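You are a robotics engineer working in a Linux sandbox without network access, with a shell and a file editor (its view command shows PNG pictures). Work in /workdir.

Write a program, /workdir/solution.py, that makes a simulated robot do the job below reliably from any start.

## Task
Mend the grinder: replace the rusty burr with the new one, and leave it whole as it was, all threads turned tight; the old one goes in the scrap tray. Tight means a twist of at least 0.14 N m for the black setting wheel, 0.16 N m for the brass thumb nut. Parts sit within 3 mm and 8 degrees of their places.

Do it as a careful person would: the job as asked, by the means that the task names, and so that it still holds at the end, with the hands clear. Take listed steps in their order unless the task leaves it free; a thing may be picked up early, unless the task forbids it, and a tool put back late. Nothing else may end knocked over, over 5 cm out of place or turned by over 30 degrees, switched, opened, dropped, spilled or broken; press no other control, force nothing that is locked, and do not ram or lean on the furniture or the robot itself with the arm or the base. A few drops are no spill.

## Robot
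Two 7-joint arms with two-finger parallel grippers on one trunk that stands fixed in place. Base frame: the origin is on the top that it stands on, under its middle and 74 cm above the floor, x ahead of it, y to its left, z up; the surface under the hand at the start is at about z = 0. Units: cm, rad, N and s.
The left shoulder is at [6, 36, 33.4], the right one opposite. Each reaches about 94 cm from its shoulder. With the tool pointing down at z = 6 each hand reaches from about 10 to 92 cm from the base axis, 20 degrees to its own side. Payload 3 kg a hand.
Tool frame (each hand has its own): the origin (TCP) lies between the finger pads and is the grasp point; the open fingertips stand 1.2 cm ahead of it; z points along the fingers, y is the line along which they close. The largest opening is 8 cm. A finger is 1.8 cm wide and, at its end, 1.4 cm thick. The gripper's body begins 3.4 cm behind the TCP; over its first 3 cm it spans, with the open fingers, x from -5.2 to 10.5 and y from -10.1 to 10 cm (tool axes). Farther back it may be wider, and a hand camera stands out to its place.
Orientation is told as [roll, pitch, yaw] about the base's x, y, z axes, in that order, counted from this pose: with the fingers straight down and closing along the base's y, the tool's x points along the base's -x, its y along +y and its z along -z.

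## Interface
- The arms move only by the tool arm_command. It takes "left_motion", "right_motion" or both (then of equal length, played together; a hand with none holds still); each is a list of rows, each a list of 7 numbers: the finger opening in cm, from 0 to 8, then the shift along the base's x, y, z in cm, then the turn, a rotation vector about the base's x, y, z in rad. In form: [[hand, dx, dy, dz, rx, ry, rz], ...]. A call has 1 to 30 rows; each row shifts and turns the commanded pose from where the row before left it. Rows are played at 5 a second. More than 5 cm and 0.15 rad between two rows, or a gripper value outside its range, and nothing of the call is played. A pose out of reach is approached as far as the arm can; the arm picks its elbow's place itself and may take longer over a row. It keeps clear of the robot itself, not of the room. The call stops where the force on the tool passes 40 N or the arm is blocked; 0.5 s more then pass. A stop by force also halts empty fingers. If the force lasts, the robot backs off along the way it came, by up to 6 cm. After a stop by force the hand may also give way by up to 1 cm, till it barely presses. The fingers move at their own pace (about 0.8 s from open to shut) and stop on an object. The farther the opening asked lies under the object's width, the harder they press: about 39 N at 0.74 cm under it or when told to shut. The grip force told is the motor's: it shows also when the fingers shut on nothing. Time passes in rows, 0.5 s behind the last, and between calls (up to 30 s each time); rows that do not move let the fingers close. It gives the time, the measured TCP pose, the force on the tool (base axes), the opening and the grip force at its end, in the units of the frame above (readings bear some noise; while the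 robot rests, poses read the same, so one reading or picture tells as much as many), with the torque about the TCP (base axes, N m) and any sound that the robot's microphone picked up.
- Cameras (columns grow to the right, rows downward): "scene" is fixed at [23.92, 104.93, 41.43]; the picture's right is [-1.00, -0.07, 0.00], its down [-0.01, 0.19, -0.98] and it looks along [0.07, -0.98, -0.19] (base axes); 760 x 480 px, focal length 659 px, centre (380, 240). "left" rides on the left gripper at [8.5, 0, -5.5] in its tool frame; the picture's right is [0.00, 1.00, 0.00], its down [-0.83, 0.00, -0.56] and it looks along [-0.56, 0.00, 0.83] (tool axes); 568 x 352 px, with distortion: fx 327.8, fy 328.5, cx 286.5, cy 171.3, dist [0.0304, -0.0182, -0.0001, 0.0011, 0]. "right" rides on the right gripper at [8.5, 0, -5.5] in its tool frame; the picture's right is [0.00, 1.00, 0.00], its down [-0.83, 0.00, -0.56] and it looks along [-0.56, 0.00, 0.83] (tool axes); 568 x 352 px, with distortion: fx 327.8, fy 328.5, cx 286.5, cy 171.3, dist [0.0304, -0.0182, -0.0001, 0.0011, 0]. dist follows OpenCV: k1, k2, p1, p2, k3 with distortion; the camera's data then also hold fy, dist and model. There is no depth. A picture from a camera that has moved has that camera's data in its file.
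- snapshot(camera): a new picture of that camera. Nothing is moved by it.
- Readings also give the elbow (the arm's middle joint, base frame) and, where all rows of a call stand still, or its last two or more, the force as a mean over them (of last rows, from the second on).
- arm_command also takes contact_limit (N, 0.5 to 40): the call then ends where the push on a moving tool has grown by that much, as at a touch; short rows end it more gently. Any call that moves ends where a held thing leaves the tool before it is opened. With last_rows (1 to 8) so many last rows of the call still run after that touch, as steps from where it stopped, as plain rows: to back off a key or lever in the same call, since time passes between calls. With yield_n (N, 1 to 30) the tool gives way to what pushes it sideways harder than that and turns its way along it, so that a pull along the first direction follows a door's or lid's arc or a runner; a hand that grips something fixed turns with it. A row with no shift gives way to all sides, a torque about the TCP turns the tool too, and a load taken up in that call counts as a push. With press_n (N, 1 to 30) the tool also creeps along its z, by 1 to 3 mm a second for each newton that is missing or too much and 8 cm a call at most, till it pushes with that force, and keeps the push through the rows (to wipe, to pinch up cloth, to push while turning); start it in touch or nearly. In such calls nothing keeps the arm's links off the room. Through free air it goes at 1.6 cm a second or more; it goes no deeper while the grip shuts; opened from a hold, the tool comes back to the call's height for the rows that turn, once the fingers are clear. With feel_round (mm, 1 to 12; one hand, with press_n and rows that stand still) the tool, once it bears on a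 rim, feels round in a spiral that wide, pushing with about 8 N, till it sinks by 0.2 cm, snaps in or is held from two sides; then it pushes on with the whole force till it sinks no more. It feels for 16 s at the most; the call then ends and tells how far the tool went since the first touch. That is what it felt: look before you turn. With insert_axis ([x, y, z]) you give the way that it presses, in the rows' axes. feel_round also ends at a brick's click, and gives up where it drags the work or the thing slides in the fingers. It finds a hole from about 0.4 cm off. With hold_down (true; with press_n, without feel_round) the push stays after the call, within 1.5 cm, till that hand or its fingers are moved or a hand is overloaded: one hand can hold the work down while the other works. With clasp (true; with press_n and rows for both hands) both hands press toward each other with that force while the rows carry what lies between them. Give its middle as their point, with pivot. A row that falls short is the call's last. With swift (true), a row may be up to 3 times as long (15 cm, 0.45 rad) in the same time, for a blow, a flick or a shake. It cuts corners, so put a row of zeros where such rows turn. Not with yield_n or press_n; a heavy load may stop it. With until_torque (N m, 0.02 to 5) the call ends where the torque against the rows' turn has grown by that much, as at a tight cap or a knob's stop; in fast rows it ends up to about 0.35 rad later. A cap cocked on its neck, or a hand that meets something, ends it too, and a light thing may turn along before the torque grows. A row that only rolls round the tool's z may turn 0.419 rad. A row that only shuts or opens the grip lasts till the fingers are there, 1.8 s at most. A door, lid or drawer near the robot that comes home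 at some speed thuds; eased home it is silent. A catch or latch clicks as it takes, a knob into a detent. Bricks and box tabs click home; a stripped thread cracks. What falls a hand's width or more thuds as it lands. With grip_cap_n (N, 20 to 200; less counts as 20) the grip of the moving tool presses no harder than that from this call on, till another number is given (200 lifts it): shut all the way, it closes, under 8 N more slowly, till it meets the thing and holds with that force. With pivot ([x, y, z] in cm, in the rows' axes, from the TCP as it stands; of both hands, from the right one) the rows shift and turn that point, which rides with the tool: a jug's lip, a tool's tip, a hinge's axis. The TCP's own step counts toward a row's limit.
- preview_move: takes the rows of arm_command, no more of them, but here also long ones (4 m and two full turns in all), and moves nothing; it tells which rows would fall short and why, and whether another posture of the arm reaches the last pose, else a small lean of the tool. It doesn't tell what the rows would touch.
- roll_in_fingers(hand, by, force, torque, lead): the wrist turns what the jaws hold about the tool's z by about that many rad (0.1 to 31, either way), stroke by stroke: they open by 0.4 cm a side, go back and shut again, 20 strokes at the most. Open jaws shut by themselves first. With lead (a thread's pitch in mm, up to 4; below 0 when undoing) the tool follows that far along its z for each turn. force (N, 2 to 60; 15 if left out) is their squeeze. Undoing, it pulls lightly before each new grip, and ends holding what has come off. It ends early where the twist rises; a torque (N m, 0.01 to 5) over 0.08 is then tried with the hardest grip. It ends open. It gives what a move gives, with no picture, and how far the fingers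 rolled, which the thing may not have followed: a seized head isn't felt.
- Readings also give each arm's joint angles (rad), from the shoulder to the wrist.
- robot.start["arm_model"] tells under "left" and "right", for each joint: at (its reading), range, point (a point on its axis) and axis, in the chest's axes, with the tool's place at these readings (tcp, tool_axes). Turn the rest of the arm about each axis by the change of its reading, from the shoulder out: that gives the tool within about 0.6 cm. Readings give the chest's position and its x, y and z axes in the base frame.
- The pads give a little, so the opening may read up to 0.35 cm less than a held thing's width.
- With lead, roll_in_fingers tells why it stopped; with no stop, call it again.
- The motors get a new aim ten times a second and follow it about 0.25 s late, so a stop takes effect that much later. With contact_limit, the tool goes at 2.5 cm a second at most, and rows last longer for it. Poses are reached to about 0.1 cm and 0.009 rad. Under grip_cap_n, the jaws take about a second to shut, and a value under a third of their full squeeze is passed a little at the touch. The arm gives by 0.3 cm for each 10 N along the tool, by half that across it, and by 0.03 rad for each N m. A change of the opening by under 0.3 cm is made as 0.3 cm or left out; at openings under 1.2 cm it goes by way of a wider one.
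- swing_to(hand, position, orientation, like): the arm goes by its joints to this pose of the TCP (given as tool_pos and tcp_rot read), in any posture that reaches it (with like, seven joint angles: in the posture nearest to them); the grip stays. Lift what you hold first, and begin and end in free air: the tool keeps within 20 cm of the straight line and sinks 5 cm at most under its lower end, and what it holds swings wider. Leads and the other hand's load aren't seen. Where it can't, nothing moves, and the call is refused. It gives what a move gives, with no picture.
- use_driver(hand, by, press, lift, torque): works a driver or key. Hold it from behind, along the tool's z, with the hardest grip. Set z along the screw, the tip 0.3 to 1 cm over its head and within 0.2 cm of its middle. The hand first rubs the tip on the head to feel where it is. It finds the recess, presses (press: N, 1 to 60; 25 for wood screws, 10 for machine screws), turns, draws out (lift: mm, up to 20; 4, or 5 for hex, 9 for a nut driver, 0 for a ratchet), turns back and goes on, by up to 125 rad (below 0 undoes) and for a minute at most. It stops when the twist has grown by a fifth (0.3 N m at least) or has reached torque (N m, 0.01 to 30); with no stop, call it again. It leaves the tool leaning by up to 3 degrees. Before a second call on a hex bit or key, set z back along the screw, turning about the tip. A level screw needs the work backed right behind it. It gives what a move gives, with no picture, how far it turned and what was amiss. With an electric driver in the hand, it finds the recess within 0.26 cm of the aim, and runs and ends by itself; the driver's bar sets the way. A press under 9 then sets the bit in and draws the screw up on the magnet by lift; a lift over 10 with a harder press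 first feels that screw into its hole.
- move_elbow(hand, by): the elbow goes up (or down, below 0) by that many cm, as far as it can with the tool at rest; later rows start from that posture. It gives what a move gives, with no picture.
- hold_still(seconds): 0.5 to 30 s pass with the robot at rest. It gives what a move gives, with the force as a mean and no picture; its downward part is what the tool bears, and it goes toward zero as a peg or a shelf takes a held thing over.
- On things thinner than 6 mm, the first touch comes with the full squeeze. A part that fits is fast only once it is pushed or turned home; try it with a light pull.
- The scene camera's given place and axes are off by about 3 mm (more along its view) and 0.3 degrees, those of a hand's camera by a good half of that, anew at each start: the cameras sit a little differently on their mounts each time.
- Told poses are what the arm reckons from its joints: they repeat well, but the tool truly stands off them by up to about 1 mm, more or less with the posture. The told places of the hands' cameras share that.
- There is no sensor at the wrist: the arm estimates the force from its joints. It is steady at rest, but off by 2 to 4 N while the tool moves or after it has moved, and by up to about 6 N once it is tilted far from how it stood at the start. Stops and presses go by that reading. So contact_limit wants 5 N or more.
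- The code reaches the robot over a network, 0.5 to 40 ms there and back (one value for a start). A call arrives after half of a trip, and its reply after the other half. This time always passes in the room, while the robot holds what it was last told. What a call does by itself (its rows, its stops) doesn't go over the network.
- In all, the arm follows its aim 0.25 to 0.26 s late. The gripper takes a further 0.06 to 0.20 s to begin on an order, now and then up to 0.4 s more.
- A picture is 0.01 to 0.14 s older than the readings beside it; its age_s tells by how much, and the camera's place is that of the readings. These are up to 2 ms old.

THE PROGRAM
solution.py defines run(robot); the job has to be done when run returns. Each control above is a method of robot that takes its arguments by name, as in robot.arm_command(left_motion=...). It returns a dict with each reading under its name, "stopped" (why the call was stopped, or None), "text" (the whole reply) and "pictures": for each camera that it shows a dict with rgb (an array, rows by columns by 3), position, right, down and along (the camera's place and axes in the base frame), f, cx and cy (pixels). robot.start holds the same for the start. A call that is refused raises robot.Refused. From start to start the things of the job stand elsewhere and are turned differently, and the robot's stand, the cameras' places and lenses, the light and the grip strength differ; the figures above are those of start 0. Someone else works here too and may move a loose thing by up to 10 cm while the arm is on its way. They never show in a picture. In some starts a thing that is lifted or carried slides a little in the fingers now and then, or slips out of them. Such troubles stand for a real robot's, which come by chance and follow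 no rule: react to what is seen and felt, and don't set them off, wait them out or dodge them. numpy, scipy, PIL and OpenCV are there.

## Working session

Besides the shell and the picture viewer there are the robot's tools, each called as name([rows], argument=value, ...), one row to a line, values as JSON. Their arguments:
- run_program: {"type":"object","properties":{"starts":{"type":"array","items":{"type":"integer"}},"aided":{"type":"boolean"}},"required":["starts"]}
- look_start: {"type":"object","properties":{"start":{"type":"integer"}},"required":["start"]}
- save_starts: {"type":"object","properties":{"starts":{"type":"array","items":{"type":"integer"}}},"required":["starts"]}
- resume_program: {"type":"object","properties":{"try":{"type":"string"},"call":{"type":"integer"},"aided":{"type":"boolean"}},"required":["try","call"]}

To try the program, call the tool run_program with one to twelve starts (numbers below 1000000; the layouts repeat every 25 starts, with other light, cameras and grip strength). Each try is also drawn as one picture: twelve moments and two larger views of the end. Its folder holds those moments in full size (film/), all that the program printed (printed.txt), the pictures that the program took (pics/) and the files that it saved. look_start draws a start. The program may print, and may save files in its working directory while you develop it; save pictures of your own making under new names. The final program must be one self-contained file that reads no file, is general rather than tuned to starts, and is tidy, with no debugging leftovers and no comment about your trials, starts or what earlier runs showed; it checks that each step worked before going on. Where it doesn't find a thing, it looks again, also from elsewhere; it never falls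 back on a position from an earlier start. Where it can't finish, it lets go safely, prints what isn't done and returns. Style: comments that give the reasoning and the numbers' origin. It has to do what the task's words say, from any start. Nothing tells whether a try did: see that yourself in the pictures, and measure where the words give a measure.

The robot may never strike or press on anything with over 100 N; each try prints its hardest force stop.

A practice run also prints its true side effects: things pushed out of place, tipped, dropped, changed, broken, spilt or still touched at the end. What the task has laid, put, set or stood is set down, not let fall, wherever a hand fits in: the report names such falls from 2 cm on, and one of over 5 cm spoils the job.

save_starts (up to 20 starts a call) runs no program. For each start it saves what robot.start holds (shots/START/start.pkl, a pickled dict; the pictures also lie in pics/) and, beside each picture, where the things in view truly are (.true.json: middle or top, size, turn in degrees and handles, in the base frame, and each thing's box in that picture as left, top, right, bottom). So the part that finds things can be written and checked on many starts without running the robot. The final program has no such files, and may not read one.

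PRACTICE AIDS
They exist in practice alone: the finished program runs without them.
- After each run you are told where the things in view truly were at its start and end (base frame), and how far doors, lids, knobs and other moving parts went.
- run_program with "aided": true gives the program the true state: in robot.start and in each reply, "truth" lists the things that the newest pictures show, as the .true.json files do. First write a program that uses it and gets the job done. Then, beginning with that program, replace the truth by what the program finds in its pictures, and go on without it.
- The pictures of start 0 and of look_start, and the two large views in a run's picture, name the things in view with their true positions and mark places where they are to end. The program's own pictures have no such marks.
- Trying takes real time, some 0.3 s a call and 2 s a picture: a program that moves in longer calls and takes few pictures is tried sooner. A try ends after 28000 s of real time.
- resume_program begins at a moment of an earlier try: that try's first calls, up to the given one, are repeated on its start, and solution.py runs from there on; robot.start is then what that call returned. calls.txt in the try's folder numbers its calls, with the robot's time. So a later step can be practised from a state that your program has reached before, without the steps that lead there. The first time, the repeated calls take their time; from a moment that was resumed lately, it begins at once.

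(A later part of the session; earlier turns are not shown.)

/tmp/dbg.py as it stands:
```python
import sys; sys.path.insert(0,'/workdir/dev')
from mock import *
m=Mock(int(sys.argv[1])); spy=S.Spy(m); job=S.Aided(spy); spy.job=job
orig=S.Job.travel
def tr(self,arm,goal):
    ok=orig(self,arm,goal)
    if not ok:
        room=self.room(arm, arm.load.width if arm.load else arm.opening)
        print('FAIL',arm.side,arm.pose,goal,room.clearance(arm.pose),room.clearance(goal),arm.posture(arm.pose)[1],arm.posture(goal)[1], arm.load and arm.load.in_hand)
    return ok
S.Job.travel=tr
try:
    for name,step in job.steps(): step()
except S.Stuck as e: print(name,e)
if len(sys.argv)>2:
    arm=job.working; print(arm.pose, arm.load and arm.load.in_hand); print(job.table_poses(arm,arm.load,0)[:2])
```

```bash
cd /workdir; sed -n 380,740p dev/src/e_job.py
```

```text
    def draw_off(self, arm):
        """Lift the load till it is clear of the shaft, gently, for the grinder stands loose."""
        arm.load.follow(arm)
        rise = SHAFT_TOP + 1.3 - arm.load.place[2]
        if rise <= 0 or apart(arm.load.place, self.grinder.place) > 2:
            return
        top = arm.pose.shifted(rise * UP)
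        for _ in range(4):
            if arm.move(top, 0.5, contact_limit=10):
                return
            arm.shift(-0.2 * UP)
        raise Stuck(f'the {arm.load.name} sticks on the shaft')

    def set_down(self, arm, part, goal):
        pose = self.travel_to_best(arm, goal(arm, part), lambda z: z + 5)
        if goal == self.tray_poses:
            place = self.tray.place
            self.see(arm, self.tray)
            if apart(place, self.tray.place) > 1.0:
                pose = self.travel_to_best(arm, goal(arm, part), lambda z: z + 5)
        arm.move(pose.shifted(1.5 * UP))
        # Go down by feel, as the part may have slid; a stop well above the floor is tried again.
        up = pose.turn[2]
        beyond = np.clip(part.depth(up) - hand_depth(up) + 0.4, 0.0, 0.5)
        for _ in range(2):
            arm.move(pose.shifted(-beyond * UP), 0.2, contact_limit=6)
            if arm.tcp[2] < pose.tcp[2] + 0.4:
                break
        if arm.tcp[2] > pose.tcp[2] + 1.3:
            arm.shift(4 * UP)
            raise Lost(f'something is in the way of the {part.name}')
        part.follow(arm)
        arm.release()
        arm.shift(6 * UP)
        if part.tilt > 0.5:
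            raise Lost(f'the {part.name} is not upright yet', part)
        part.lay(np.zeros(3), self.on_floor(part.place[None])[0], turn_about(UP, part.yaw) @ part.rests[0])
        self.see(arm, part)

    def put_on_shaft(self, arm, part):
        self.travel_to_best(arm, self.shaft_poses(arm, part), lambda z: z + SHAFT_TOP + 1.3 - part.seat - part.entry)
        for _ in range(3):
            self.line_up(arm, part)
            if self.push_home(arm, part):
                break
            self.draw_off(arm)
        else:
            raise Lost(f'the {part.name} does not go on the shaft')
        arm.release()
        part.mounted, part.rise = True, part.entry
        self.restack()
        if part.pitch:
            self.screw_down(arm, part)
        arm.move(arm.pose.at_height(SHAFT_TOP + 4.2), 1.0)

    def line_up(self, arm, part):
        """Hold the load's hole 0.5 cm over the shaft, judging both in the same picture."""
        for gap in (0.9, 0.5):
            self.see_load(arm, part)
            goal = self.seated(arm, part, arm.pose.yaw, SHAFT_TOP + gap)
            if np.linalg.norm(goal.tcp - arm.tcp) > 2.0:
                raise Lost('the grinder has moved', self.grinder)
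            arm.settle(Pose(goal.tcp, arm.pose.yaw + wrap(goal.yaw - arm.pose.yaw), goal.lean))

    def push_home(self, arm, part):
        """Lower the load along the shaft by feel; True once it is at its height."""
        part.follow(arm)
        home = arm.tcp[2] - (part.place[2] - self.grinder.place[2] - part.seat - part.entry)
        tip = home + SHAFT_TOP - part.seat - part.entry
        for _ in range(4):
            # Short rows where it may touch, at the tip and at its seat: a stop comes 0.25 s late.
            heights = [arm.pose.tcp[2]]
            while heights[-1] > home - 0.35:
                heights.append(heights[-1] - (0.4 if home + 0.9 < heights[-1] < tip - 0.5 else 0.15))
            arm.play([arm.pose.at_height(z) for z in heights], contact_limit=6)
            if arm.tcp[2] < home + 0.3:
                return True
            arm.feel_down(3 if part.lean else 2, 6)
            if arm.tcp[2] < home + 0.15:
                return True
        return False

    # -- threads

    def turning_range(self, arm, part):
        """The yaws between which the open hand, now round the part, can really roll."""
        ends = []
        for end in self.stroke(arm, part):
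            while abs(end - arm.pose.yaw) > 0.2 and not arm.can_play(arm.line(Pose(arm.pose.tcp, end), 3.0)):
                end -= 0.2 * np.sign(end - arm.pose.yaw)
            ends.append(end)
        if ends[1] - ends[0] < 0.8:
            raise NoWay(f'there is no room to turn the {part.name}')
        return ends

    def unscrew(self, arm, part):
        """Turn a part off its thread, stroke by stroke, and end holding it."""
        first, last = self.turning_range(arm, part)
        thread = part.entry / part.pitch * TURN
        base, turned = arm.pose.tcp[2] - part.rise, thread * part.rise / part.entry
        height = lambda angle: base + part.entry * min(angle / thread, 1.0)
        while turned < 2.5 * thread:
            arm.open(part.width + 1.0)
            arm.roll(first)
            arm.grip(part)
            turned += last - first
            arm.roll(last, height(turned) - arm.pose.tcp[2])
            part.rise = height(turned) - base
            if turned > thread:
                # A 0.3 cm pull meets 7 N or more while the thread holds (the arm's give), else none.
                pull, z = arm.reading('ft_force')[2], arm.tcp[2]
                arm.shift(0.3 * UP)
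                if pull - arm.reading('ft_force')[2] < 4.5 and arm.tcp[2] > z + 0.15:
                    part.place = np.append(part.place[:2], arm.tcp[2] - part.grip)
                    return
                arm.shift(-0.3 * UP)
        raise Stuck(f'the {part.name} does not come off its thread')

    def twist(self, arm, part, angle, squeeze, drop=0.0):
        """Turn a part on by an angle and give the twist at the end.

        The arm's estimate of the twist is off by up to 0.2 N m, but by the same amount as long as
        it rests; so the reading after the fingers have let go is taken from the one before.
        """
        arm.grip(part, squeeze)
        arm.roll(arm.pose.yaw - angle, -drop)
        loaded = arm.reading('moment')[2]
        arm.open(part.width + 1.0)
        return loaded - arm.reading('moment')[2]

    def screw_down(self, arm, part):
        self.see(arm, self.grinder)
        top = self.grinder.place + (part.seat + part.entry + part.grip) * UP
        arm.settle(Pose(top, arm.pose.yaw))
        last, first = self.turning_range(arm, part)
        thread = part.entry / part.pitch * TURN
        turned, squeeze, twists = 0.0, part.squeeze, []
        while True:
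            # Long strokes till a turn and a half before the seat, then short ones to feel it.
            seated = len(twists) > 0
            angle = 0.25 if seated else max(min(thread - 1.5 * TURN - turned, first - last), min(1.2, first - last))
            if arm.pose.yaw - angle < last - 0.01:
                arm.roll(first)
            turned += angle
            drop = arm.pose.tcp[2] - (top[2] - part.entry * min(turned / thread + 0.1, 1.0))
            twist = self.twist(arm, part, angle, squeeze, drop)
            if seated or twist > 0.11:
                twists.append(twist)
            if len(twists) == 4 and max(twists[1:]) < 0.1:
                twists = []  # a false alarm: it runs freely again
            if sum(value > 1.5 * part.tight for value in twists) >= 2 or len(twists) > 14:
                break
            if len(twists) > 6:
                squeeze = 60.0
            if turned > 2 * thread and not twists:
                raise Lost(f'the {part.name} does not take its thread')
        part.rise = 0.0
        self.restack()
        print(f'{part.name}: {turned / TURN:.1f} turns, twists', np.round(twists, 2))
        if max(twists) < 1.2 * part.tight:
            raise Stuck(f'the fingers slip on the {part.name} before it is tight')

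    # -- looking

    def see(self, arm, thing, view=None):
        """Look at a thing from where the hand is, and set its place right."""
        view, place, turn = view or arm.look(), thing.place, thing.turn
        others = self.things(thing)
        if arm.load:
            arm.load.follow(arm)
            others.append(arm.load)
        if fit(thing, [view], slack_of(1.0, 0.0 if thing.round else 0.15), others) < SEEN:
            thing.place, thing.turn = place, turn
            raise Lost(f'the {thing.name} is not where it was', thing)
        self.restack()

    def see_load(self, arm, part):
        """Set right where the part sits in the fingers, and where the grinder stands under it."""
        view = arm.look()
        part.follow(arm)
        place, (x, y, _) = part.place, arm.turn.T
        slack = np.array([[*0.5 * x, 0, 0, 0], [*0.05 * y, 0, 0, 0], 0.08 * np.append(np.cross(y, place - arm.tcp), y)])
        # One picture cannot tell a slide along the fingers from one across them: a part that has slid is gripped anew.
        if fit(part, [view], slack) < SEEN or np.linalg.norm(part.place - place) > 0.25:
            raise Lost(f'the {part.name} has slid in the fingers')
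        part.follow(arm)
        fit(part, [view], slack[:2])
        part.hold(arm)
        self.see(arm, self.grinder, view)

    def look_at(self, arm, point, distance, lean, swing=0.0):
        """A list of one picture with the point in its middle, or of none if the hand cannot get there."""
        room = self.room(arm, arm.opening)
        # The camera's place and line of sight in the tool's axes, from the task.
        target = np.array([8.5, 0, -5.5]) + distance * np.array([-0.56, 0, 0.83])
        rated = []
        for yaw, less in itertools.product(YAWS, (0.0, 0.3, -0.3)):
            pose = arm.make_pose(point - Pose(UP, yaw, lean - less).turn @ target, yaw, lean - less)
            rated.append((room.merit(pose) - 5 * abs(less) - 0.7 * abs(abs(pose.yaw - arm.pose.yaw) - swing), pose))
        return next(([arm.look()] for pose in self.ranked(arm, rated)[:4] if self.travel(arm, pose)), [])

    def overviews(self, arm, near):
        """Pictures from above, one by one: of a place, and then of the table round it."""
        ring = near + circle(20, 0, count=8)
        for station in (near, near, *ring[self.table.gap(ring) > 2]):
            yield from self.look_at(arm, station, 38, STRAIGHT_DOWN, 1.2 * (station is near))

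    def search(self, thing):
        """Find a thing that has been moved or has fallen, with one hand's camera and then the other's."""
        if thing in self.parts and thing.mounted:
            thing = self.grinder
        near = thing.place * [1, 1, 0]
        if thing in self.parts and apart(near, self.grinder.place) < 2.5 and self.is_on_shaft(thing):
            return
        for arm in (self.working, self.other(self.working)):
            self.use(arm)
            if (self.search_part if thing in self.parts else self.search_stand)(arm, thing, near):
                return
        raise Stuck(f'the {thing.name} is nowhere to be seen')

    def is_on_shaft(self, part):
        """Whether a part that slipped over the shaft has slid down it; the hand is still above."""
        view = self.working.look()
        part.stand(self.grinder.place + (part.seat + part.entry) * UP, part.yaw)
        edges = fit(part, [view], slack_of(0.15, 0.0 if part.round else 0.3, 0.3), [self.grinder])
        part.mounted, part.rise = edges > SEEN + 0.1 and colour_share(part, [view]) > 0.3, part.entry
        self.restack()
        return part.mounted

    def search_stand(self, arm, thing, near):
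        """Find the grinder, the tray or the board; each looks alike from four sides."""
        yaw = thing.yaw
        views = []
        for view in self.overviews(arm, near):
            views.append(view)
            if find(thing, views, grid(near, 14, 1.5), level_turns(TURN / 4), self.things(thing)) > 0.7:
                thing.stand(thing.place, yaw + wrap(thing.yaw - yaw, TURN / 4))
                self.restack()
                return True
            thing.stand(near, yaw)
        return False

    def search_part(self, arm, part, near):
        """Find a loose part: go over each lump on the table that is no known thing, and see if it is that."""
        spots = grid(near, 36, 0.5)
        posts = [(np.zeros(3), 5)] + [(other.shoulder, 9) for other in self.arms]
        spots = self.on_floor(spots[np.all([self.table.gap(spots) > 0.5] + [
            np.hypot(*(spots - post).T[:2]) > radius for post, radius in posts], axis=0)])
        others = self.things(part, self.tray, self.board)
        parts = [other for other in self.parts if other is not part and (other.mounted or other in others)]
        radius, part.place = 0.54 * part.width, None
        middles = spots + 0.8 * radius * UP
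        found, seen, views = np.zeros(len(spots)), np.full(len(spots), 0.1), []
        for view in self.overviews(arm, near):
            views.append(view)
            scores, shown = lump_scores(view, middles, radius, parts)
            shown *= ~view.hidden(middles, [self.grinder]) & ~self.table.hides(view.camera()[0], middles)
            found, seen = found + shown * scores, seen + shown
            for index in peaks(found / seen, spots, 2, 2 * radius):
                if found[index] > LUMP * seen[index]:
                    close = sum((self.look_at(arm, middles[index], 18, lean) for lean in (STRAIGHT_DOWN, 0.0)), [])
                    if recognise(part, close or views, spots[index], others) > SEEN:
                        return True
                    part.place = None
                    found[np.linalg.norm(spots - spots[index], axis=1) < radius] = -np.inf
        return False

    def spread_out(self):
        """Raise both hands and bring each to its own side, the one with the freer way first."""
        for arm in self.arms:
            arm.opening = 8.0
            arm.move(arm.pose.at_height(HIGH))
        for arm in sorted(self.arms, key=lambda arm: -arm.outward * arm.tcp[1]):
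            arm.play(arm.arc(arm.pose, Pose(np.array([30, arm.outward * 24, HIGH]), arm.outward * 0.15, 0.17)))

    def survey(self):
        self.spread_out()
        views = []
        for arm in self.arms:
            views.append(arm.look())
            arm.move(Pose(np.array([26, arm.outward * 15, 40.0]), 0.0, STRAIGHT_DOWN), 4.0)
            views.append(arm.look())
        self.read_survey(views)
        # Turning the hand needs the arm half stretched, so the one farther from the grinder works on it.
        self.mechanic = min(self.arms, key=lambda arm: abs(apart(arm.shoulder, self.grinder.place) - 56))
        for arm in self.arms:
            if arm is not self.mechanic:
                self.rest(arm)
        self.working = self.mechanic
        self.calibrate(self.mechanic)

    def read_survey(self, views):
        self.table = Table(views)
        self.restack()
        self.grinder.shape = BODY.carrying(HOPPER, self.hopper.seat).carrying(NUT, self.nut.seat)
        for thing in (self.grinder, self.tray, self.board):
            find(thing, views, self.table.places(2), level_turns(TURN / 4), self.things(thing))
        self.restack()
        self.find_crank_side(views)
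        find(self.new, views, grid(self.board.place, 4.5, 1.0, 0.6), [np.eye(3)], [self.grinder], 25)
        self.table.wall_in(self.things(), [(0, 0)] + [arm.shoulder for arm in self.arms])

    def find_crank_side(self, views):
        """The body looks alike from four sides; its yaw is to be that of the side with the crank."""
        place, yaws, qualities = self.grinder.place, self.grinder.yaw + np.arange(4) * TURN / 4, []
        for yaw in yaws:
            self.grinder.stand(place, yaw)
            qualities.append(fit(self.grinder, views, slack_of(0.2, 0.03)))
        self.grinder.stand(place, yaws[np.argmax(qualities)])
        self.restack()

    def calibrate(self, arm):
        """Look at the grinder from all round: the views agree only with the camera's true mount."""
        first, last = self.stroke(arm, self.nut)
        views = []
        for z, share in ((27, 0.75), (27, 0.25), (21, 1.0), (21, 0.5), (21, 0.0)):
            if self.travel(arm, Pose(self.grinder.place + z * UP, first + share * (last - first))):
                views.append(arm.look())
        qualities = [fit(self.grinder, views, slack_of(shift, 0.1), learn_mount=True) for shift in (1.0, 0.25)] if views else [0]
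        if qualities[-1] < SEEN:
            raise Stuck('the grinder does not show where it was found')
        self.restack()

    def check(self):
        arm = self.mechanic
        self.use(arm)
        arm.open(8.0)
        arm.shift(5 * UP)
        self.see(arm, self.grinder)

    def let_go(self):
        """Leave things safe: stand down whatever is held, and lift the hands clear."""
        for arm in self.arms:
            try:
                if arm.load:
                    self.draw_off(arm)
                    self.set_down(arm, arm.load, self.table_poses)
            except (Lost, Stuck):
                pass
            arm.open(max(arm.opening, arm.reading('width') + 1.0) if arm.reading('width') < 7 else 8.0)
            if arm.tcp[2] < 25:
                arm.move(arm.pose.at_height(25.0))


def run(robot):
    job = Job(robot)
    steps = list(job.steps())
    for done, (_, step) in enumerate(steps):
        try:
            step()
        except (Lost, Stuck, robot.Refused) as trouble:
            job.let_go()
            print(f'Stopped: {trouble}.  Not done: ' + '; '.join(name for name, _ in steps[done:]) + '.')
            return
    print('The grinder is mended.')
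```

```bash
cd /workdir; cat dev/aid.py; cat dev/vt.py; cat dev/t_lump.py; cat dev/data.py
```

```text
# ======================= practice only: truth in place of vision =======================
import pickle, time, traceback
NAMES = {'grinder': 'grinder body', 'scrap tray': 'scrap tray', 'board': 'spares board', 'thumb nut': 'brass thumb nut', 'crank': 'crank',
         'setting wheel': 'black setting wheel', 'hopper': 'brass hopper', 'rusty burr': 'rusty burr', 'new burr': 'new burr'}
TRUTH = {}
LOG = []
DIAG = []
shout = print
def print(*a): DIAG.append(' '.join(map(str, a)))
class Spy:
    def __init__(s, robot):
        s.r = robot; s.start = robot.start; s.Refused = robot.Refused; s.n = 0; s.job = None; s.tag = ''; s.t = 0
        s.note(robot.start)
    def note(s, r):
        for t in r.get('truth', []):
            TRUTH[t['name']] = dict(t, n=s.n)
    def __getattr__(s, name):
        f = getattr(s.r, name)
        def call(**kw):
            r = f(**kw); s.n += 1; s.note(r); s.t = r.get('time_s', s.t)
            e = dict(n=s.n, call=name, tag=s.tag, why=[f.name for f in traceback.extract_stack()[-7:-1]], kw=kw, reply={k: v for k, v in r.items() if k not in ('pictures', 'text')})
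            if 'pictures' in r:
                e['cam'] = {c: {k: v for k, v in p.items() if k != 'rgb'} for c, p in r['pictures'].items()}
            j = s.job
            if j:
                e['arms'] = {a.side: dict(aim=a.aim, tcp=a.tcp, turn=a.turn, width=a.reading('width'), load=a.load and a.load.name, in_hand=a.load and a.load.in_hand, mount=a.mount.copy(), yaw=a.pose.yaw, lean=a.pose.lean) for a in j.arms}
                e['belief'] = {t.name: (t.place, t.turn, getattr(t, 'mounted', None)) for t in (j.grinder, j.tray, j.board, *j.parts)}
            LOG.append(e)
            if name == 'preview_move':
                for k in r:
                    if 'fall short' in k: DIAG.append(f'   preview {s.n} {s.tag} {r[k][r[k].find('('):][:70]}')
            if name == 'arm_command':
                for k in r:
                    if 'out of reach' in k or 'sound' in k or 'heard' in k or 'leant' in k: DIAG.append(f'   call {s.n} {s.tag} {k} {str(r[k])[:120]}')
                if r['stopped'] and 'as much as was asked' not in r['stopped']: DIAG.append(f"   stop {s.n} {s.tag} {r['stopped'][:90]}")
            return r
        return call

def true_pose(thing):
    t = TRUTH.get(NAMES[thing.name])
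    if t is None: return None
    c = np.array(t['centre'], float); yaw = np.radians(t['yaw'])
    if thing.name == 'crank': c = c - 3.585 * heading(yaw)
    c[2] = t['foot_top_z'][0]
    if thing.name == 'crank' and t['tilt'] < 6: c[2] = t['centre'][2] - 2.0 + 3.585 * np.sin(np.radians(t['tilt'])) * (c[2] > 5)
    return c, yaw, t['tilt']

class Aided(Job):
    def place_true(self, thing):
        c, yaw, tilt = true_pose(thing)
        thing.stand(c, yaw)
        if thing is self.grinder: self.restack()
        return tilt
    def read_calibration(self, arm, views):
        self.place_true(self.grinder)
    def see(self, arm, thing):
        arm.look()
        c, yaw, tilt = true_pose(thing)
        if apart(c, thing.place) > 1.5 or tilt > 10: raise Lost(f'the {thing.name} is not where it was')
        self.place_true(thing)
    def see_load(self, arm, part):
        arm.look()
        part.follow(arm)
        c, yaw, tilt = true_pose(part)
        self.place_true(self.grinder)
        if np.linalg.norm(c - part.place) > 0.27 or tilt > 4:
            print('   slid', np.round(c - part.place, 2), tilt)
            raise Lost(f'the {part.name} has slid')
        part.stand(c, yaw); part.hold(arm)
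    def search(self, part):
        arm = self.working
        for k, d in enumerate(([0, 0], [8, 0], [-8, 8], [-8, -8], [20, 0], [0, 20], [0, -20])):
            self.travel(arm, arm.make_pose([part.place[0] + d[0], part.place[1] + d[1], 26], arm.middle_yaw(part.place) + 0.7 * (-1) ** k, STRAIGHT_DOWN))
            arm.look()
            if k and TRUTH[NAMES[part.name]]['n'] == self.robot.n: break
        self.place_true(self.grinder)
        if part.mounted: return
        old = part.place
        tilt = self.place_true(part)
        print('   found', part.name, 'was', np.round(old, 1), TRUTH[NAMES[part.name]])
        if apart(part.place, self.grinder.place) < 0.5 and tilt < 10 and abs(part.place[2] - part.seat) < 1: part.mounted = True; self.restack()
        elif tilt > 10 or part.place[2] > 1 or part.place[2] < -1:
            for k in range(3):
                if self.travel(arm, arm.make_pose([*part.place[:2], part.place[2] + 14], arm.middle_yaw(part.place) + 1.3 * (k - 1), 0.3)): arm.look()
            raise Stuck('fallen')

JOB = Aided
def run(robot):
    spy = Spy(robot); job = JOB(spy); spy.job = job
    t0 = time.process_time()
    try:
        for name, step in job.steps():
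            spy.tag = name
            step()
            els = [e['reply'][job.working.side + '_elbow'] for e in LOG if e['tag'] == name and e['call'] == 'arm_command']
            print(name, 'ok t=%.0f call %d' % (spy.t, spy.n), 'elbow', np.round(max(els, key=lambda e: e[0])), job.working.side[0])
        end = 'DONE cpu %.0f' % (time.process_time() - t0)
    except (Lost, Stuck, robot.Refused) as trouble:
        end = f'STOPPED {spy.tag}: {trouble}'
        job.let_go()
    except Exception:
        end = 'CRASH ' + traceback.format_exc()[-300:]; print(traceback.format_exc())
    print(end); shout(end)
    pickle.dump(LOG, open('log.pkl', 'wb'))
    open('diag.txt', 'w').write('\n'.join(DIAG) + '\n')
"""Helpers for trying the vision on stored pictures."""
import sys, importlib.util, subprocess, glob, numpy as np, cv2
sys.path.insert(0, '/workdir/dev')
from data import load
src = ''.join(open(f).read() for f in sorted(glob.glob('/workdir/dev/src/[a-z]*_*.py'), key=lambda f: f.split('/')[-1].split('_')[0]))
open('/tmp/sol_vt.py', 'w').write(src)
spec = importlib.util.spec_from_file_location('sol', '/tmp/sol_vt.py'); S = importlib.util.module_from_spec(spec); sys.modules['sol'] = S; spec.loader.exec_module(S)
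np.set_printoptions(precision=2, suppress=True, linewidth=220)
NAMES = {'grinder': 'grinder body', 'scrap tray': 'scrap tray', 'board': 'spares board', 'thumb nut': 'brass thumb nut', 'crank': 'crank',
         'setting wheel': 'black setting wheel', 'hopper': 'brass hopper', 'rusty burr': 'rusty burr', 'new burr': 'new burr'}
class FakeArm:
    def __init__(s, side): s.side = side; s.mount = np.zeros(6); s.cast = None
    def reading(s, k): return s.width
def views(D, arms=None):
    arms = arms or {h: FakeArm(h) for h in ('left', 'right')}; out = []
    for d in D:
        a = arms[d['side']]; a.tcp, a.turn, a.width = d['arm']['tcp'], d['arm']['turn'], d['arm']['width']
        v = S.View(d['pic'], a); v.d = d; out.append(v)
    return out
def things(truth):
    T = {t.name: t for t in (S.Thing('grinder', S.BODY), S.Thing('scrap tray', S.TRAY), S.Thing('board', S.BOARD), *S.make_parts())}
    for k in list(T):
        t = truth.get(NAMES[k])
        if t is None: del T[k]; continue
        c = np.array(t['centre'], float); yaw = np.radians(t['yaw'])
        if k == 'crank': c -= 3.585 * S.heading(yaw)
        c[2] = t['foot_top_z'][0]; T[k].stand(c, yaw); T[k].true_tilt = t['tilt']
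    return T
PAL = dict(wood=(150, 100, 50), brass=(255, 220, 0), rust=(255, 0, 0), blue=(0, 0, 255), grey=(170, 170, 170), dark=(60, 60, 60), glare=(255, 255, 255))
def classes(v):
    im = np.zeros(v.rgb.shape, np.uint8); im[:] = (0, 120, 0)
    for k, c in PAL.items(): im[v.colours[k] > .5] = c
    return im
def overlay(v, th, others=(), z=1, crop=None, img=None):
    im = cv2.resize((v.rgb if img is None else img).astype(np.uint8), None, fx=z, fy=z, interpolation=cv2.INTER_CUBIC)
    P, N = v.outline(th, others); px = v.project(P); e = v.edge_strength(px, N)
    for p, s in zip((px + .5) * z - .5, e):
        cv2.circle(im, tuple(np.round(p * 16).astype(int)), 16 if z > 1.5 else 10, (0, 255, 0) if s > .4 else (255, 0, 255), -1, cv2.LINE_AA, 4)
    if crop is not None:
        c = (v.project(th.world(th.shape.cloud.mean(0))) * z).astype(int)
        im = cv2.copyMakeBorder(im, crop, crop, crop, crop, cv2.BORDER_CONSTANT); c = np.clip(c, 0, np.array(im.shape[1::-1]) - 2 * crop)
        im = im[c[1]:c[1] + 2 * crop, c[0]:c[0] + 2 * crop]
    return im
def sheet(ims, cols, out='/workdir/v/m1.png', scale=1):
    h, w = max(i.shape[0] for i in ims), max(i.shape[1] for i in ims); M = np.zeros((h * -(-len(ims) // cols), w * cols, 3), np.uint8)
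    for k, i in enumerate(ims): M[k // cols * h:k // cols * h + i.shape[0], k % cols * w:k % cols * w + i.shape[1]] = i
    if scale != 1: M = cv2.resize(M, None, fx=scale, fy=scale, interpolation=cv2.INTER_AREA)
    cv2.imwrite(out, M[..., ::-1])
def stacked(T, names=None):
    g = T['grinder']; sh = S.BODY
    for k, p in T.items():
        if isinstance(p, S.Part) and S.apart(p.place, g.place) < .4 and abs(p.place[2] - p.seat) < .25: sh = sh.carrying(p.shape, p.seat)
    g.shape = sh; return g
import pickle
def calibrated(run):
    D=load(run); V=views(D); M=pickle.load(open('/workdir/v/mounts.pkl','rb'))
    for v in V: v.mount[:]=M.get((run,v.d['side']),0)
    return D,V
import sys; sys.path.insert(0,'/workdir/dev')
from vt import *
import time
ims=[]
def lumps(views,m,r,parts,g,tab):
    f,s=0,.1
    for v in views:
        a,w=S.lump_scores(v,m,r,parts); w*=~v.hidden(m,[g])&~tab.hides(v.camera()[0],m); f=f+a*w; s=s+w
    return f/s
for run in sorted(glob.glob('/workdir/runs/025_*')+glob.glob('/workdir/runs/021_start26'))[int(sys.argv[1])::2]:
    D=load(run); idx=[i for i,d in enumerate(D) if 'search' in d['why']]
    if not idx: continue
    D,V=calibrated(run); tab=S.Table(V[:4]); T=things(D[3]['truth']); tab.wall_in([t for t in T.values()],[(0,0),(6,36),(6,-36)])
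    for grp in np.split(idx,np.flatnonzero(np.diff(idx)>1)+1):
        d=D[grp[-1]]; T=things(d['truth']); g=stacked(T); n=next(k for k in NAMES if k in d['tag'] and k!='grinder'); p=T[n]
        far=[V[i] for i in grp if D[i]['arm']['tcp'][2]>22]; close=[V[i] for i in grp if D[i]['arm']['tcp'][2]<22]
        true=np.array(d['truth'][NAMES[n]]['centre']); near=D[grp[0]]['arm']['tcp']
        if true[2]>8: continue
        far=far or close[:1]
        if n=='thumb nut' and p.true_tilt: far=far+close[:1]
        others=[g]+[t for k,t in T.items() if isinstance(t,S.Part) and k!=n and t.place[2]<1]
        spots=S.grid(near,36,.5); spots=spots[(tab.gap(spots)>.5)&(np.hypot(*spots.T[:2])>5)&(np.hypot(spots[:,0]-6,abs(spots[:,1])-36)>9)]
        r=.54*p.width; t0=time.time(); sc=lumps(far,spots+.8*r*S.UP,r,[t for k,t in T.items() if isinstance(t,S.Part) and k!=n],g,tab); pk=S.peaks(sc,spots,4,2*r); t1=time.time()
        print(run[-2:],n,'tilt',p.true_tilt,'views',len(far),len(close),['%.2f d%.1f (%d %d)'%(sc[i],S.apart(spots[i],true),*spots[i,:2]) for i in pk],'%.1fs'%(t1-t0))
        for i in pk[:2]:
            for vs in (far,close[:2]) if i==pk[0] else (far,):
                if not vs: continue
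                t0=time.time(); q=S.recognise(p,vs,spots[i]+[0,0,.6*(n=='new burr' and true[2]>1.6)],others)
                print('      q %.2f col %.2f tilt %.0f'%(q,S.colour_share(p,vs),np.degrees(p.tilt)),'off %.1f'%S.apart(p.world(p.shape.extremes.mean(0)),true),'%.0fs'%(time.time()-t0))
                if p.true_tilt>10 and i==pk[0]: ims.append(overlay(vs[-1],p,z=3 if vs is far else 1.6,crop=150))
if ims: sheet(ims,4,f'/workdir/v/m{1+int(sys.argv[1])}.png')
"""Loads the pictures of a run with their camera data, truth and the arm's state."""
import pickle, glob, os, numpy as np, cv2
def load(run):
    L = pickle.load(open(f'{run}/log.pkl', 'rb')); out = []; truth = {}
    files = sorted(f for f in glob.glob(f'{run}/pics/*.png') if not os.path.basename(f).startswith('000_'))
    files.sort(key=lambda f: int(os.path.basename(f).split('_')[0]))
    snaps = [e for e in L if e['call'] == 'snapshot']
    for e, f in zip(snaps, files):
        side = e['kw']['camera']; assert side in f, (f, side)
        pic = dict(e['cam'][side], rgb=cv2.imread(f)[..., ::-1].copy())
        now = {t['name']: t for t in e['reply'].get('truth', [])}
        truth = {**truth, **now}
        out.append(dict(file=f, side=side, pic=pic, now=now, truth=truth, arm=e['arms'][side], tag=e['tag'], belief=e['belief'], n=e['n'], why=e.get('why')))
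    return out
```

```bash
cd /workdir; cat dev/mock.py; cat dev/mocks.sh; cat dev/dbg.py
```

```text
"""Kinematic stand-in for the robot, to exercise the planner: python3 mock.py start..."""
import sys, pickle, json, glob, importlib.util, numpy as np, time, os
from scipy.spatial.transform import Rotation as Rot
spec = importlib.util.spec_from_file_location('sol', '/workdir/solution.py'); S = importlib.util.module_from_spec(spec); sys.modules['sol']=S; spec.loader.exec_module(S)
os.chdir('/tmp')
sys.path.insert(0, '/workdir/dev'); from data import load
class Mock:
    class Refused(Exception): pass
    def __init__(s, n):
        s.start = pickle.load(open(f'/workdir/shots/{n % 25}/start.pkl', 'rb')); s.T = {}
        s.D = load(sorted(glob.glob(f'/workdir/runs/0[2-9]*_start{n}'))[0]); s.k = 0
        for f in glob.glob(f'/workdir/shots/{n % 25}/pics/*.true.json'):
            for t in json.load(open(f))['things']: s.T[t['name']] = t
        for d in s.D[::-1]: s.T.update(d['now'])
        if 'scrap tray' not in s.T: s.T['scrap tray'] = dict(name='scrap tray', centre=s.T['scrap']['top'], yaw=s.T['scrap']['yaw'], tilt=0, foot_top_z=[0, 2.2])
        g = s.T['grinder body']; s.g = np.array(g['centre'][:2]); s.P = {}
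        for p in S.make_parts():
            if p.mounted: p.stand([*s.g, p.seat], np.radians(g['yaw']))
            else: p.stand([*s.T['new burr']['centre'][:2], 0.6], 0)
            p.ang = 0.0; s.P[p.name] = p
        s.A = {h: dict(p=np.array(s.start[h + '_tool_pos']), R=Rot.from_euler('xyz', s.start[h + '_tcp_rot']).as_matrix() @ S.TOOL_DOWN, w=8.0, held=None, M=0, F=0) for h in ('left', 'right')}
        s.t = 0
    def reply(s, stopped=None):
        r = dict(stopped=stopped, time_s=s.t)
        for h, a in s.A.items():
            r.update({h + '_tool_pos': list(a['p']), h + '_tcp_rot': list(Rot.from_matrix(a['R'] @ S.TOOL_DOWN).as_euler('xyz')), h + '_width': a['w'], h + '_joint angles': [0] * 7, h + '_elbow': [0] * 3, h + '_moment': [0, 0, a['M']], h + '_ft_force': [0, 0, a['F']]})
        for p in s.P.values():
            c = p.place + (3.585 * S.heading(p.yaw) + [0, 0, 2] if p.name == 'crank' else 0)
            s.T[S.NAMES[p.name]] = dict(name=S.NAMES[p.name], centre=list(c), yaw=np.degrees(p.yaw), tilt=0, foot_top_z=[p.place[2], 0])
        r['truth'] = list(s.T.values()); return r
    def snapshot(s, camera):
        s.k += 1; return dict(truth=s.reply()['truth'], pictures={camera: s.D[s.k - 1]['pic'] if s.k <= 4 else {}})
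    def swing_to(s, hand, position, orientation, like):
        s.A[hand].update(p=np.array(position), R=Rot.from_euler('xyz', orientation).as_matrix() @ S.TOOL_DOWN); return s.reply()
    def move_elbow(s, **kw): return s.reply()
    def preview_move(s, **kw): return {}
    def arm_command(s, **kw):
        h = 'left' if 'left_motion' in kw else 'right'; a = s.A[h]; rows = np.array(kw[h + '_motion']); assert len(rows) <= 30
        s.t += 0.5
        for r in rows:
            s.t += 0.2
            assert np.linalg.norm(r[1:4]) <= 5 and (np.linalg.norm(r[4:]) <= 0.15 or (abs(r[6]) <= .419 and not r[4:6].any())), r
            if r[0] > 0: s.t += 0.6 * (a['w'] != r[0]); a.update(w=r[0], held=None, M=0)
            elif not a['held']:
                s.t += 0.8; p = min(s.P.values(), key=lambda p: np.linalg.norm(p.place + p.grip * S.UP - a['p']))
                if np.linalg.norm(p.place + p.grip * S.UP - a['p']) < 1: a.update(w=p.width, held=p)
                else: a['w'] = 0
            dR = Rot.from_rotvec(r[4:]).as_matrix(); p = a['held']; old = a['p']
            a['p'] = a['p'] + r[1:4]; a['R'] = dR @ a['R']
            if p:
                p.place = a['p'] + dR @ (p.place - old); p.turn = dR @ p.turn
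                on = S.apart(p.place, s.g) < 0.3
                if on and p.pitch and p.place[2] < p.seat + p.entry + 0.25:
                    full = p.entry / p.pitch * S.TURN
                    p.ang = np.clip(p.ang + r[6], -1, full); a['M'] = 0.3 * max(0, -p.ang)
                    if p.ang < full: p.place[2] = p.seat + p.entry * p.ang / full
                floor = (p.seat + p.entry * (p.ang > 1) if on else 0.4 if S.apart(p.place, s.T['scrap tray']['centre']) < 5 else 0)
                if 'contact_limit' in kw and r[3] < 0 and p.place[2] < floor:
                    a['p'][2] += floor - p.place[2]; p.place[2] = floor
                    return s.reply('as much as was asked')
        return s.reply()
S.Arm.raise_elbow = lambda s: None
_View = S.View
S.View = lambda pic, arm: _View(pic, arm) if pic else None
if __name__ == '__main__':
    import io, contextlib
    for n in map(int, sys.argv[1:]):
        S.TRUTH.clear(); S.LOG.clear(); S.DIAG.clear(); m = Mock(n); buf = io.StringIO()
        with contextlib.redirect_stdout(buf): S.run(m)
        out = list(S.DIAG)
        arms = ''.join(l.split()[-1] for l in out if ' ok t=' in l)
        parks = {}
        for e in S.LOG:
            for k, v in e.get('belief', {}).items():
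                if v[0] is not None and abs(v[0][2]) < 0.01 and k not in ('grinder', 'scrap tray', 'board'): parks[k[:7]] = np.round(v[0][:2]).astype(int).tolist()
        zmax = {}
        for e in S.LOG:
            for a in e.get('arms', {}).values():
                if a['load']: zmax[a['load'][:7]] = max(zmax.get(a['load'][:7], 0), int(a['tcp'][2]))
        print(n, 'g', m.g, arms, out[-1].replace('\n',' ')[-110:], 't', int(m.t), 'calls', len(S.LOG), parks, list(zmax.values()))
        msgs = []
        for l in out[:-1]:
            if ' ok t=' not in l and 'twists' not in l and 'Traceback' not in l and 'found' not in l: msgs.append(l[:22])
        if msgs: print('    ', msgs[:5])
#!/bin/bash
cd /workdir; a=("$@"); h=$(( (${#a[@]}+1)/2 ))
OMP_NUM_THREADS=1 python3 dev/mock.py "${a[@]:0:$h}" > /tmp/o1 2>&1 & OMP_NUM_THREADS=1 python3 dev/mock.py "${a[@]:$h}" > /tmp/o2 2>&1; wait; cat /tmp/o1 /tmp/o2 | cut -c1-300 | head -40
import sys; sys.path.insert(0,'/workdir/dev')
from mock import *
np.set_printoptions(precision=1,suppress=True,linewidth=200)
def upto(n,name):
    S.TRUTH.clear(); m=Mock(n); spy=S.Spy(m); j=S.Aided(spy); spy.job=j
    for nm,step in j.steps():
        if nm==name: return j
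        step()
```

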